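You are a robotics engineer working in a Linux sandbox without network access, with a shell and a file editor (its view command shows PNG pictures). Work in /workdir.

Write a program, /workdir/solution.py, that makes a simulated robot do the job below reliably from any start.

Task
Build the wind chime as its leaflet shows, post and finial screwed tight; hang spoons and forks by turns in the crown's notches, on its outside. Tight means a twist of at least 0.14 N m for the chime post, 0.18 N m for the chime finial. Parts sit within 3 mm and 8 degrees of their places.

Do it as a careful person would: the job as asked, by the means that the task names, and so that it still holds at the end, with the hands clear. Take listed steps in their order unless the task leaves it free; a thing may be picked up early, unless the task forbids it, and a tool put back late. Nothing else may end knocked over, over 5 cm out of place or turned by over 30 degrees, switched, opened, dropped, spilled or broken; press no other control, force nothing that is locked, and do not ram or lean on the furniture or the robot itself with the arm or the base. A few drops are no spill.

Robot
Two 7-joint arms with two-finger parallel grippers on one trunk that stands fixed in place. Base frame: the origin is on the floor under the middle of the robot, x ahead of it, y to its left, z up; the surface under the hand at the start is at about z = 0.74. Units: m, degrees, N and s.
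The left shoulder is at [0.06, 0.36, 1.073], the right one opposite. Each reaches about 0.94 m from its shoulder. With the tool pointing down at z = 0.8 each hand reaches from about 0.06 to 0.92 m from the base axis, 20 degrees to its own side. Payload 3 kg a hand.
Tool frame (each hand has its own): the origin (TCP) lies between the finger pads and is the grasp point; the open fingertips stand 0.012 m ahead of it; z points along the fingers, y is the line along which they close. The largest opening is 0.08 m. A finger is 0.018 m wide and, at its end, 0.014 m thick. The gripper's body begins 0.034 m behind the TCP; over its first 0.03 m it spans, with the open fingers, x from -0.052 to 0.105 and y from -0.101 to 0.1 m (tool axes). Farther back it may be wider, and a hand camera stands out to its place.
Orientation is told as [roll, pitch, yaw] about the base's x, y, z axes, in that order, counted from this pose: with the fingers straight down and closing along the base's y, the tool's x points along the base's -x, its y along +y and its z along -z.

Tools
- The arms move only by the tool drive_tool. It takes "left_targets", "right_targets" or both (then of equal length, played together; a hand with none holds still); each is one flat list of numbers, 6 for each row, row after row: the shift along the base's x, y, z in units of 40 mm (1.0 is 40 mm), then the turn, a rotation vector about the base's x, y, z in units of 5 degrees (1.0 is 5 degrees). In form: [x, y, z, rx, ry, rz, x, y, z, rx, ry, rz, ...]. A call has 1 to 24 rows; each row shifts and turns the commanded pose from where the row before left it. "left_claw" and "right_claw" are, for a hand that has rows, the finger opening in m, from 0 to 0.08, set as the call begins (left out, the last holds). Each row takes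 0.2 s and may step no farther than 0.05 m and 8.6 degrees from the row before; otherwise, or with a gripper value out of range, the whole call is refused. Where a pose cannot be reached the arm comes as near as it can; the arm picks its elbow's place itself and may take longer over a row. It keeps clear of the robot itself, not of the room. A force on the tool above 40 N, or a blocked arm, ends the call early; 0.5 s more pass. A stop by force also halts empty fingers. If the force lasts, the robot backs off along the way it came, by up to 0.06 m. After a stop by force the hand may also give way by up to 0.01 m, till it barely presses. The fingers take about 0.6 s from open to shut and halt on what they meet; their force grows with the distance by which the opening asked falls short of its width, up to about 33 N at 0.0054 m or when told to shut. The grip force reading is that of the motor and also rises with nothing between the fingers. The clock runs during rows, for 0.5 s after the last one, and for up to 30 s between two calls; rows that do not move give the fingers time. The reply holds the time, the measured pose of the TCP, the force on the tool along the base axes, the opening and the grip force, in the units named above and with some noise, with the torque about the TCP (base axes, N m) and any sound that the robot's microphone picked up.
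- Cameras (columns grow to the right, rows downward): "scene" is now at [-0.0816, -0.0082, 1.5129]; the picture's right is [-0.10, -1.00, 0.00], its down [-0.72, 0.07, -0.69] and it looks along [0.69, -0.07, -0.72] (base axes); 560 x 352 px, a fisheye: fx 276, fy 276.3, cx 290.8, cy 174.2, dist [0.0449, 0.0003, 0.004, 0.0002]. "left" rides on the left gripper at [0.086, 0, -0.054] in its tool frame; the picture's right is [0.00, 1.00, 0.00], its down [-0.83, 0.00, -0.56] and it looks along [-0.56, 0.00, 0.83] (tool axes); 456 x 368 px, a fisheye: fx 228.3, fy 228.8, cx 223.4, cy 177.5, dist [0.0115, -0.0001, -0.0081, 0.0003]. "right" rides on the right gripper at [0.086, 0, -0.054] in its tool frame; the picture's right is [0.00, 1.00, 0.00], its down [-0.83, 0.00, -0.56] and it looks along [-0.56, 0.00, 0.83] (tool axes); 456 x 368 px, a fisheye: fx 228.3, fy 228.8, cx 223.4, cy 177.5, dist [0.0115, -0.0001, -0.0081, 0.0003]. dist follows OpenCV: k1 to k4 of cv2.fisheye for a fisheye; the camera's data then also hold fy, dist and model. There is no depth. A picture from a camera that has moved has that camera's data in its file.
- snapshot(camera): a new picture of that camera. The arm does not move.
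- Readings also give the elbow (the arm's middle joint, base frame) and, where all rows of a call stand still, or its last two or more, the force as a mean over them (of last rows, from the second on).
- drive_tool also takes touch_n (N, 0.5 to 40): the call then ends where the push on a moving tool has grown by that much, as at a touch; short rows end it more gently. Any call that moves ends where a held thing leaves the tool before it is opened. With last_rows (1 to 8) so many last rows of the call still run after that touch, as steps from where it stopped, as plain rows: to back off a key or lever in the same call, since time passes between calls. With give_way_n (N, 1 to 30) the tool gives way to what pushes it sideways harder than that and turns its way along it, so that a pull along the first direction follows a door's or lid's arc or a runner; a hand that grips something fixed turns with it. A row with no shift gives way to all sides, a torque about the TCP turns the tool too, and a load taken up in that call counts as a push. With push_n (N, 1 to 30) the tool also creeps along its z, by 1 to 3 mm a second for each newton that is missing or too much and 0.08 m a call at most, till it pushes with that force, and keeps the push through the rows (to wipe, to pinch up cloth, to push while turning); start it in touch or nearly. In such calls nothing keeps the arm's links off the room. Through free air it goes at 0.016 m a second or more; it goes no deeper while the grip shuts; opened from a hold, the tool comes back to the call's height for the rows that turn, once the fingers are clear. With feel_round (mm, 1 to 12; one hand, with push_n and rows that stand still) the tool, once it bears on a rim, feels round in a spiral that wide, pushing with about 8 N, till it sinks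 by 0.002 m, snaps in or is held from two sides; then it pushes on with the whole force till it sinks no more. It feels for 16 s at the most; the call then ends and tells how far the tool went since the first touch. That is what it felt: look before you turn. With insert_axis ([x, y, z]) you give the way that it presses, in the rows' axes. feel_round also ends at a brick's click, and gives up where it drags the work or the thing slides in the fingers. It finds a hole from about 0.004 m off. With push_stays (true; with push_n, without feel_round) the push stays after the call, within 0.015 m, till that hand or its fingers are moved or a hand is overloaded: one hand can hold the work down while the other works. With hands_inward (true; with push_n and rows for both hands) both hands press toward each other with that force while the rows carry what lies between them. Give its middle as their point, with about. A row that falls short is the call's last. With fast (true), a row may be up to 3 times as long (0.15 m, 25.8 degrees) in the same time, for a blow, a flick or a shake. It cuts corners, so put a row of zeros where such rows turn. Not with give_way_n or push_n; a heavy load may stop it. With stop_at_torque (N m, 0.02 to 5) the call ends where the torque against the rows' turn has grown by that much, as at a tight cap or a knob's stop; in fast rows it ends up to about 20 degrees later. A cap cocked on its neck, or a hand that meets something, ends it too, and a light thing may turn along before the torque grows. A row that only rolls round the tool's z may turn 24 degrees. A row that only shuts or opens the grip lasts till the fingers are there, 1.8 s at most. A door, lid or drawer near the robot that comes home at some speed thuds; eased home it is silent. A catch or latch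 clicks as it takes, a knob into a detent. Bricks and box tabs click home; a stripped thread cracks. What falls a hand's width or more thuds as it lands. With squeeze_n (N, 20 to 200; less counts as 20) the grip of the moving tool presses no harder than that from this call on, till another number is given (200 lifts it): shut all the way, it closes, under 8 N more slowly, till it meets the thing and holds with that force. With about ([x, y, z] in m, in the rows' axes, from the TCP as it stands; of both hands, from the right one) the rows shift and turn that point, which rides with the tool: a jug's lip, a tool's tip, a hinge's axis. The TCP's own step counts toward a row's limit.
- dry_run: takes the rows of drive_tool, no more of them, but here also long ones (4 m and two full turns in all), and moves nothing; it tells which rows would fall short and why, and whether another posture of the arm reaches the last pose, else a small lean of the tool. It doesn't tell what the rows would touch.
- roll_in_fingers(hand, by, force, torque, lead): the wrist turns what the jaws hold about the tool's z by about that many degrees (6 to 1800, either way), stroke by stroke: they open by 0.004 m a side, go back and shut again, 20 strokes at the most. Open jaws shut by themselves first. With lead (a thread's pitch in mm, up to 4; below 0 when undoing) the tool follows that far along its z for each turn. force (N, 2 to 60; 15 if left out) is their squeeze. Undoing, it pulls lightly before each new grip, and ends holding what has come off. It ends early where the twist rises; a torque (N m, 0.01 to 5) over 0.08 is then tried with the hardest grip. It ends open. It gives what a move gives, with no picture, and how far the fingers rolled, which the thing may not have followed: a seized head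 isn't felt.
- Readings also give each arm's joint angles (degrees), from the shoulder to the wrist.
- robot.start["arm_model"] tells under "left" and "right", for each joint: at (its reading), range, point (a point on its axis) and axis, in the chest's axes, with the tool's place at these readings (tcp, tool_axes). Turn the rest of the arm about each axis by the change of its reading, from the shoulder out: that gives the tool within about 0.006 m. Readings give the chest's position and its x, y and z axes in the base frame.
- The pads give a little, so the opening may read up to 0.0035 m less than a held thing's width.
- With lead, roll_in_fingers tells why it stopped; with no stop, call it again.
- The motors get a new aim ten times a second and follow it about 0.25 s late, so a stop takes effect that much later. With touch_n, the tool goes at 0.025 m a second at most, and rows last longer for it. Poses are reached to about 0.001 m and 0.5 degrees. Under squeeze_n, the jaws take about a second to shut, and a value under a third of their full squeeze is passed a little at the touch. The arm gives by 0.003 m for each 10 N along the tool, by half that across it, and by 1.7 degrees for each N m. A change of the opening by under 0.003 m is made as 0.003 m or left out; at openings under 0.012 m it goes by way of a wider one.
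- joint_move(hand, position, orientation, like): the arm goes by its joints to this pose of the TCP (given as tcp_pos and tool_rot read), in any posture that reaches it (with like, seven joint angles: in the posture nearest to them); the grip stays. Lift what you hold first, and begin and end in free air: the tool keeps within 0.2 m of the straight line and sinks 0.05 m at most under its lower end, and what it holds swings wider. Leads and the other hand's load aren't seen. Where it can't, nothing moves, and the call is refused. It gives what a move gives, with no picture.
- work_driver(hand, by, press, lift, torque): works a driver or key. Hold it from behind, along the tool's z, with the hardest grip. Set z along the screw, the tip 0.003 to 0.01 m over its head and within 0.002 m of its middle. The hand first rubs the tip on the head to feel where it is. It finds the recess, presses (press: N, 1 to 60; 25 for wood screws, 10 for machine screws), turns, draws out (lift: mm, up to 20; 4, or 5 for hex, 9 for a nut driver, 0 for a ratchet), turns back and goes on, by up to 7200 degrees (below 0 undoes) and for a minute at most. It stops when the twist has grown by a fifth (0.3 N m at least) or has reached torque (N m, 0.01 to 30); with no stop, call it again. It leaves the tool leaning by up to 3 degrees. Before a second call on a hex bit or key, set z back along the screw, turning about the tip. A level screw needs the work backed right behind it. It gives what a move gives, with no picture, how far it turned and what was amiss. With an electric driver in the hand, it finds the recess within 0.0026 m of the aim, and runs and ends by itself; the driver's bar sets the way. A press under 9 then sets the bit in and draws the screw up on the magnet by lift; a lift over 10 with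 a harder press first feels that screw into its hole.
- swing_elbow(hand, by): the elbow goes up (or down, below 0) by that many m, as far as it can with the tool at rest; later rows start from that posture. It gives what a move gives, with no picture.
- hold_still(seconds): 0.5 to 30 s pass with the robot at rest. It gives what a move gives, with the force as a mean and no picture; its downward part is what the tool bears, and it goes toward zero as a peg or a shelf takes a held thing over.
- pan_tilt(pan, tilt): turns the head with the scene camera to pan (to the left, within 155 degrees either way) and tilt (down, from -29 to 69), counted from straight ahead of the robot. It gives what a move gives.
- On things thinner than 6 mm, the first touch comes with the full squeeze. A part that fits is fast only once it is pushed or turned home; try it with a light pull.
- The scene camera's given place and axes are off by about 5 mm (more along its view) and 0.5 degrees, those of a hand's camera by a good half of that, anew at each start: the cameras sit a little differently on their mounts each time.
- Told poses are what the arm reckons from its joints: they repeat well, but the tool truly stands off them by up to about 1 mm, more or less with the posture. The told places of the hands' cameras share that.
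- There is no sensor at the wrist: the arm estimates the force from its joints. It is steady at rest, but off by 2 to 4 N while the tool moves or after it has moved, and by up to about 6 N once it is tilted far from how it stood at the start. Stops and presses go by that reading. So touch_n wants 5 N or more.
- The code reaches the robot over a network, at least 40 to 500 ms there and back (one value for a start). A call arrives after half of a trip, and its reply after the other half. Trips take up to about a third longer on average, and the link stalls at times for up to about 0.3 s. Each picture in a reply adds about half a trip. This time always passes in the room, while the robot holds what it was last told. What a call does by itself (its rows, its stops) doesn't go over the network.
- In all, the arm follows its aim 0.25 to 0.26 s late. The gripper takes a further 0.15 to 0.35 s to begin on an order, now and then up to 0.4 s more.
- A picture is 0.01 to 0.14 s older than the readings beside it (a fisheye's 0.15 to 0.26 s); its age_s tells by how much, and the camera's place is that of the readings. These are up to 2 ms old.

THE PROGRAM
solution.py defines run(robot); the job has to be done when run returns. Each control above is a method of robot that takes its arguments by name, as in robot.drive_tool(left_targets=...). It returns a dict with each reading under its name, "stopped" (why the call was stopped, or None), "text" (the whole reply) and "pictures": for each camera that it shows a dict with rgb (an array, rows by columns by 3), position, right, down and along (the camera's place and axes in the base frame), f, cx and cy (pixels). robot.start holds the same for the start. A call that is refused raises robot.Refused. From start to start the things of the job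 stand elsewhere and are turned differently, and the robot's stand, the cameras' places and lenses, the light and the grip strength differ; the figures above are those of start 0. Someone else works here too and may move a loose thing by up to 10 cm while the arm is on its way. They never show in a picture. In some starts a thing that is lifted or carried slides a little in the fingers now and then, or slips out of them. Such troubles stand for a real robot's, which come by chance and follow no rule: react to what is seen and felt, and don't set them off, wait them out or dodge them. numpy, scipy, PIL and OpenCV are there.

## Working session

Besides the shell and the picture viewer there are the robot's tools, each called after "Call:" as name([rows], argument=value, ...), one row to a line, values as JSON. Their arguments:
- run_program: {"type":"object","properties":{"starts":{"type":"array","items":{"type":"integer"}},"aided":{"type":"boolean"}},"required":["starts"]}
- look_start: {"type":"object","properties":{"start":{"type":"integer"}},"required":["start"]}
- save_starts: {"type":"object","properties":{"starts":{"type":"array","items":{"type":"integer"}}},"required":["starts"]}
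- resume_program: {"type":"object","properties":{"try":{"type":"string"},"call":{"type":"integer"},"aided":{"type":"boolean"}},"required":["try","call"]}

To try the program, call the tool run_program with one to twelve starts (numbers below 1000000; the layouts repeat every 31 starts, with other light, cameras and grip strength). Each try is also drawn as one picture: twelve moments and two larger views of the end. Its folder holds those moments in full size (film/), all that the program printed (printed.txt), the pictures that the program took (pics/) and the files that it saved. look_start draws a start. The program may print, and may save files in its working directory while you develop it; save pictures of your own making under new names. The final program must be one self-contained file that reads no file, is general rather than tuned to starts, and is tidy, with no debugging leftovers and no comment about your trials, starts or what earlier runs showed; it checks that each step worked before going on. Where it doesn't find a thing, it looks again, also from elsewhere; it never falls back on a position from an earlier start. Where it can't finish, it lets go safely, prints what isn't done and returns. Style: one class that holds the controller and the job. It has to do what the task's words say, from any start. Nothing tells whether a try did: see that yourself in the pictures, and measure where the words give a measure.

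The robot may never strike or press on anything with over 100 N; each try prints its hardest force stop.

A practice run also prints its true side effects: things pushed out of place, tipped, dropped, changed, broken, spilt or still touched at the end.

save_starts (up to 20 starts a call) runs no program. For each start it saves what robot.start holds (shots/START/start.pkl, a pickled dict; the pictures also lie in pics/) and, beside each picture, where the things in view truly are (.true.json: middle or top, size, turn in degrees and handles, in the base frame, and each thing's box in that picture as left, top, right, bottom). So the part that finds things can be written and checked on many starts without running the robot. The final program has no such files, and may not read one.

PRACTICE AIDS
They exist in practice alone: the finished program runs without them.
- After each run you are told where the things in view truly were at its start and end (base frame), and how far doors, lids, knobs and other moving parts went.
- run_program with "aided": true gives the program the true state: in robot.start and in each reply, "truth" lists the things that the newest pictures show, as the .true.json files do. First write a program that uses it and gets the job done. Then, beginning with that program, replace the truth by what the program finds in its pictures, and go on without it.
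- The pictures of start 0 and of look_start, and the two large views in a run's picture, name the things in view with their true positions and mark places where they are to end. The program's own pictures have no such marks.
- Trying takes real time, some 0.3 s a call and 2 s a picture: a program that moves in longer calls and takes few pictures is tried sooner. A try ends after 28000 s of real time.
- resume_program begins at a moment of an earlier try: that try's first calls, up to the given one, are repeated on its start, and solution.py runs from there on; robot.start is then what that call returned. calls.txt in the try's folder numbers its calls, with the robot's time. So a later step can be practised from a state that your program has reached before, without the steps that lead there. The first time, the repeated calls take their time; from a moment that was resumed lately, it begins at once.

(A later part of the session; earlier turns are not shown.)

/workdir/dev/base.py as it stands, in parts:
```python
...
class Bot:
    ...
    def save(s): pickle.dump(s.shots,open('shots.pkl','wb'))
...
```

```bash
cd /workdir && python3 -c "
from PIL import Image, ImageDraw
import glob, os
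S=[135,137,138,139,140,141,142,143,144]
W=Image.new('RGB',(456*3,368*3))
for i,s in enumerate(S):
    fs=[f for f in glob.glob(f'runs/076_start{s}/pics/*.png') if 'scene' not in f]
    fs.sort(key=lambda f:int(os.path.basename(f).split('_')[0]))
    # last long run of left pictures followed by right ones
    idx=[k for k in range(10,len(fs)) if 'right' in fs[k] and all('left' in f for f in fs[k-8:k])]
    k=idx[-1]
    print(s,[os.path.basename(fs[j]) for j in idx])
    im=Image.open(fs[k+1]).convert('RGB').resize((456,368))
    ImageDraw.Draw(im).text((5,5),str(s),fill='yellow')
    W.paste(im,(456*(i%3),368*(i//3)))
W.save('tmp/fin076.png')
"
```

```text
135 ['542_right.png']
137 ['675_right.png']
138 ['657_right.png']
139 ['111_right.png', '585_right.png']
140 ['535_right.png']
141 ['769_right.png']
142 ['155_right.png', '743_right.png']
143 ['714_right.png']
144 ['621_right.png']
```

View /workdir/tmp/fin076.png

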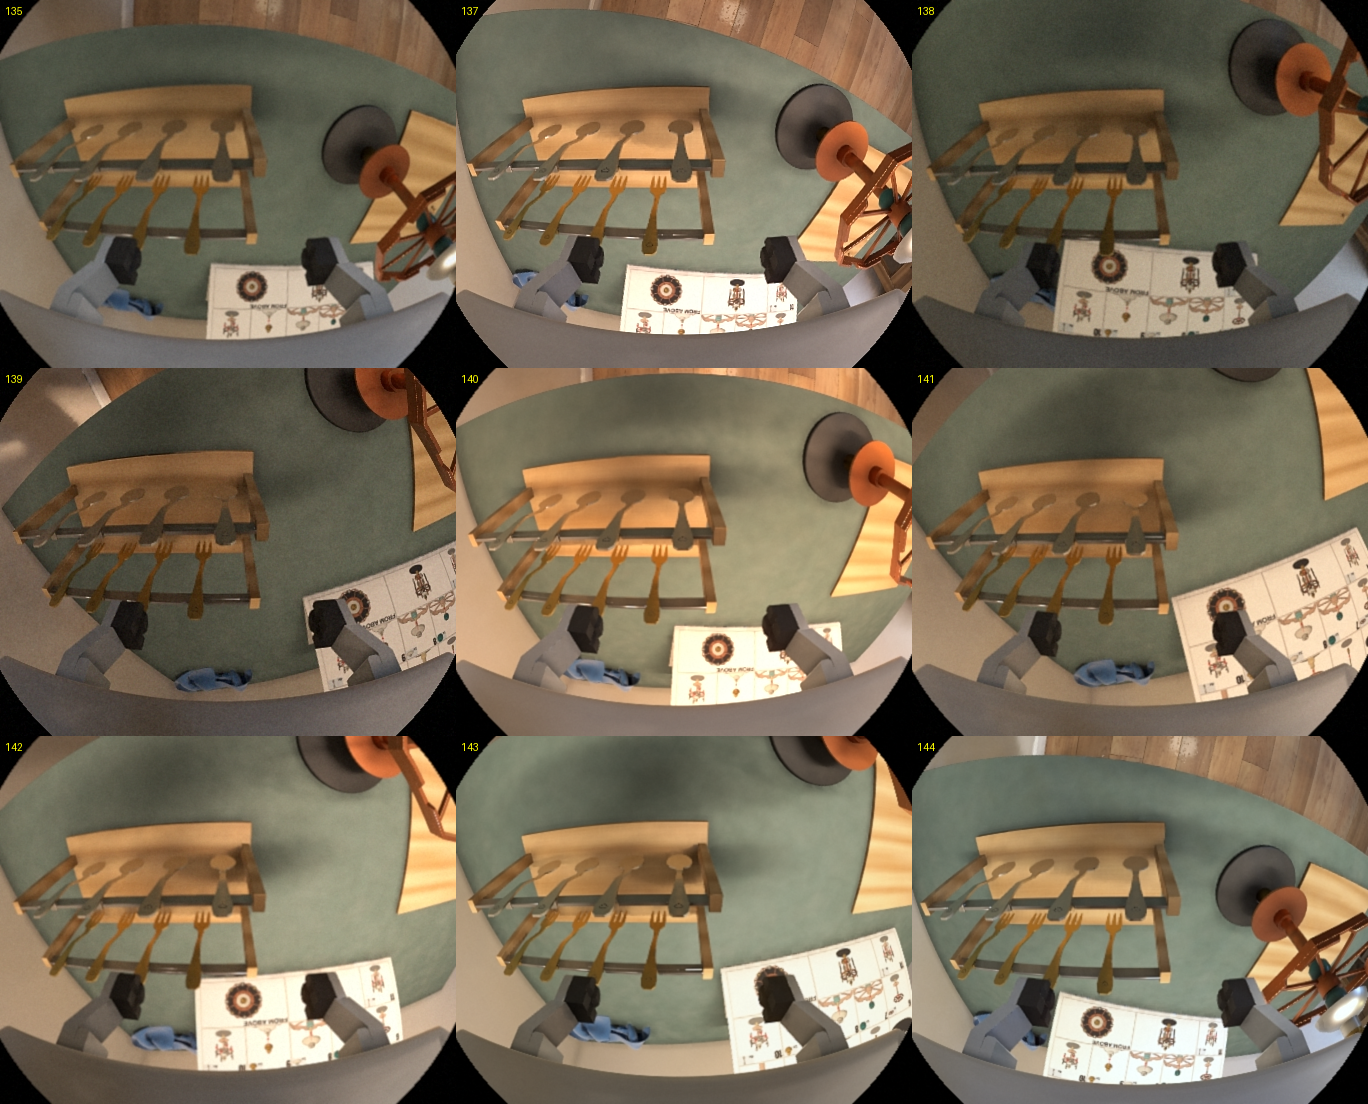

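View /workdir/runs/076_start139/film.png

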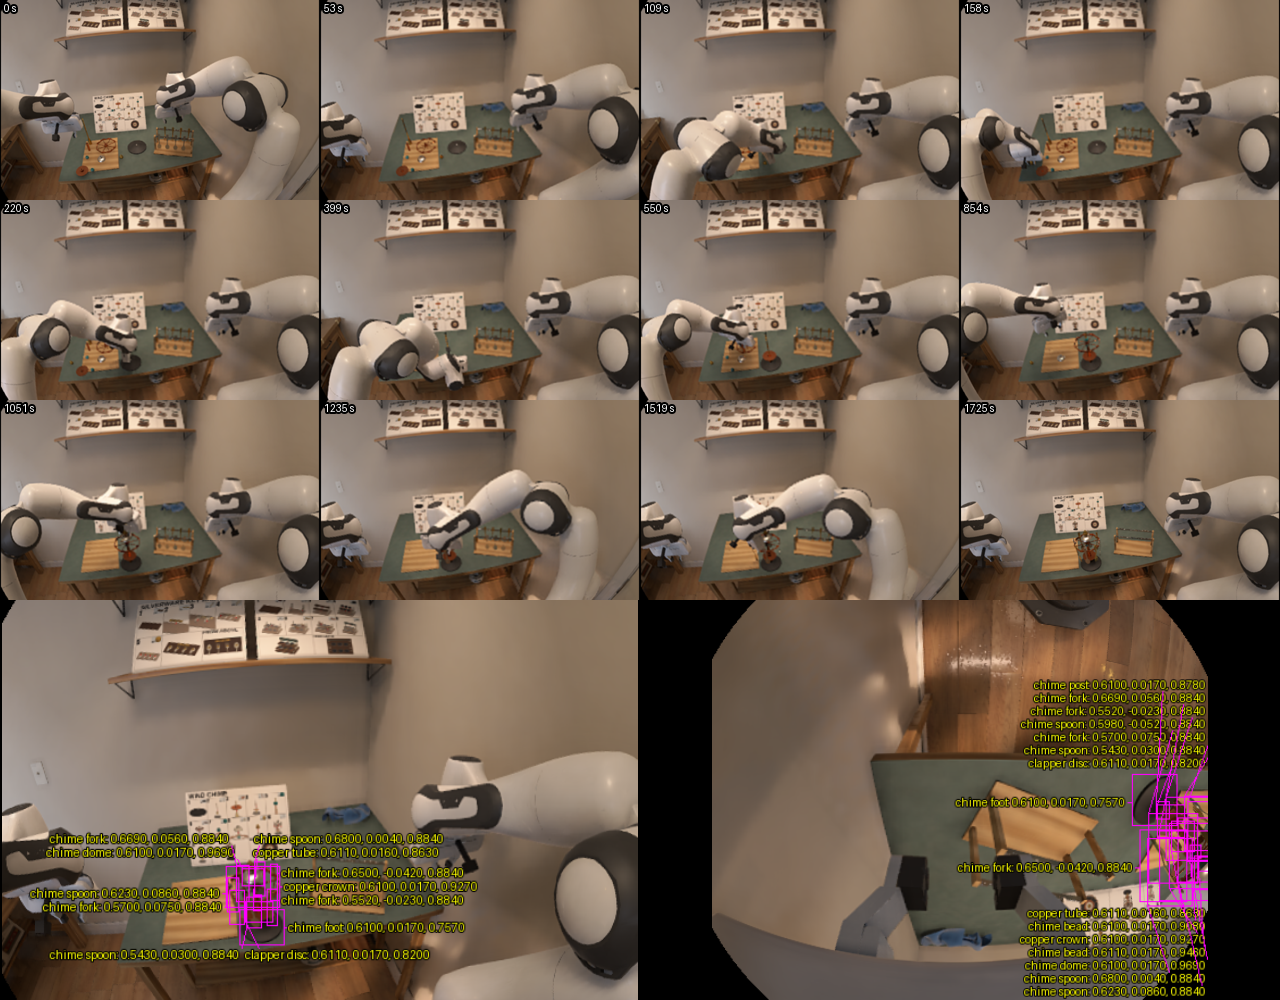

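```bash
cd /workdir && python3 -c "
from PIL import Image, ImageDraw
import glob, os
S=[135,137,138,139,140,141,142,143,144]
W=Image.new('RGB',(456*3,368*3))
for i,s in enumerate(S):
    fs=glob.glob(f'runs/076_start{s}/pics/*left.png')
    fs.sort(key=lambda f:int(os.path.basename(f).split('_')[0]))
    im=Image.open(fs[-1]).convert('RGB').resize((456,368)).crop((114,40,342,224)).resize((456,368),Image.LANCZOS)
    ImageDraw.Draw(im).text((5,5),str(s),fill='yellow')
    W.paste(im,(456*(i%3),368*(i//3)))
W.save('tmp/fin076b.png')
"
```

```text
(no output)
```

View /workdir/tmp/fin076b.png

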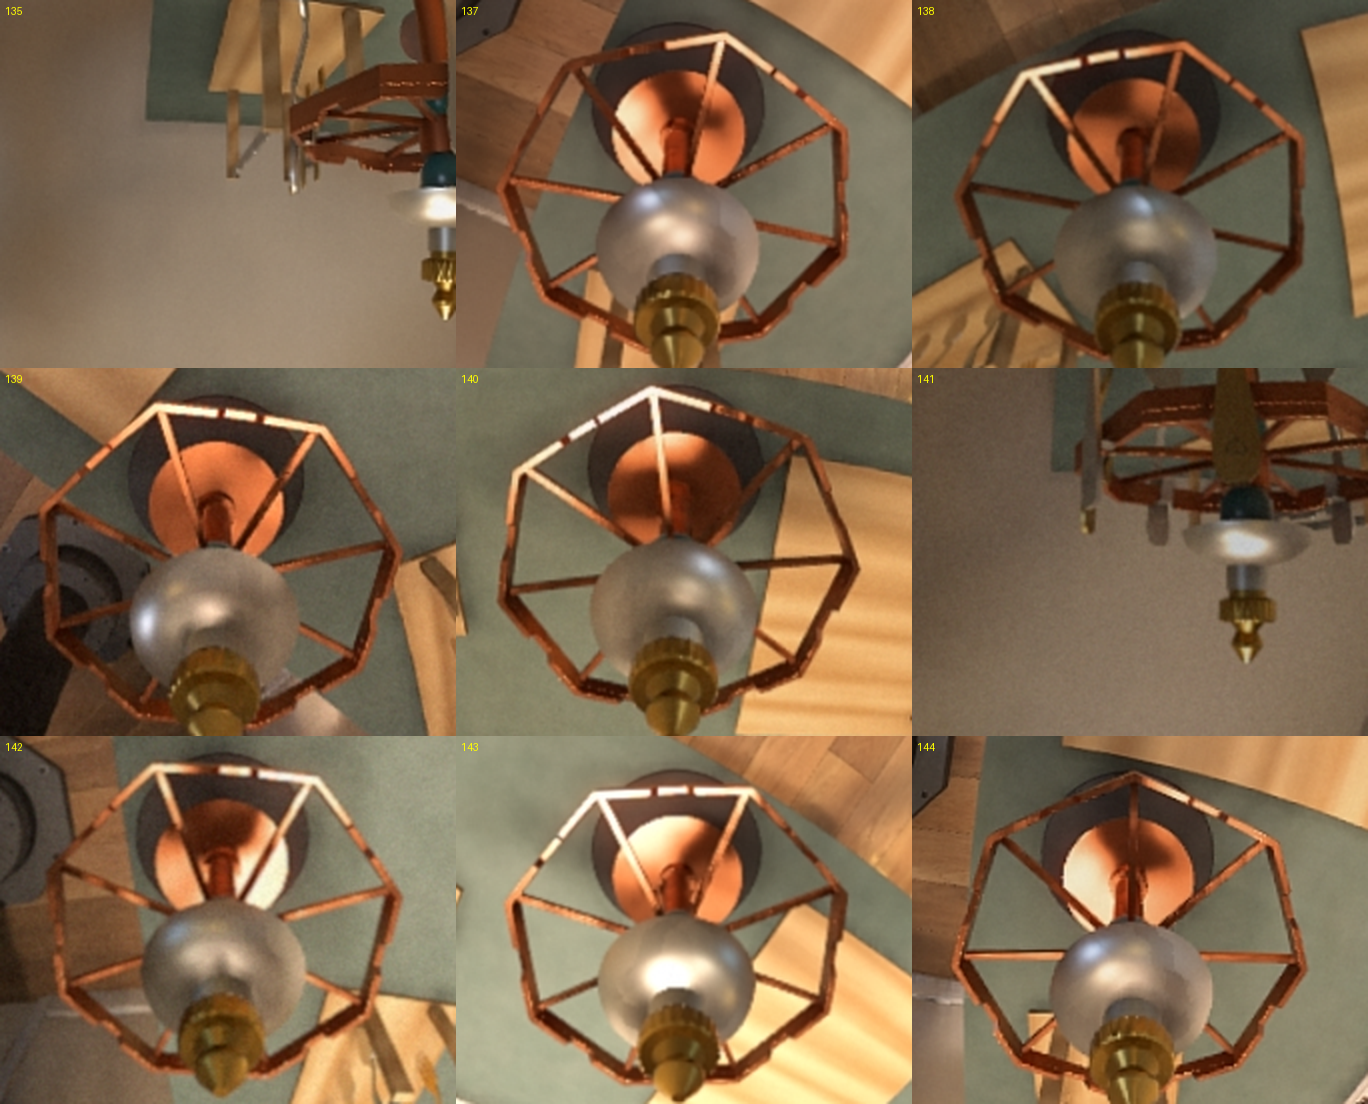

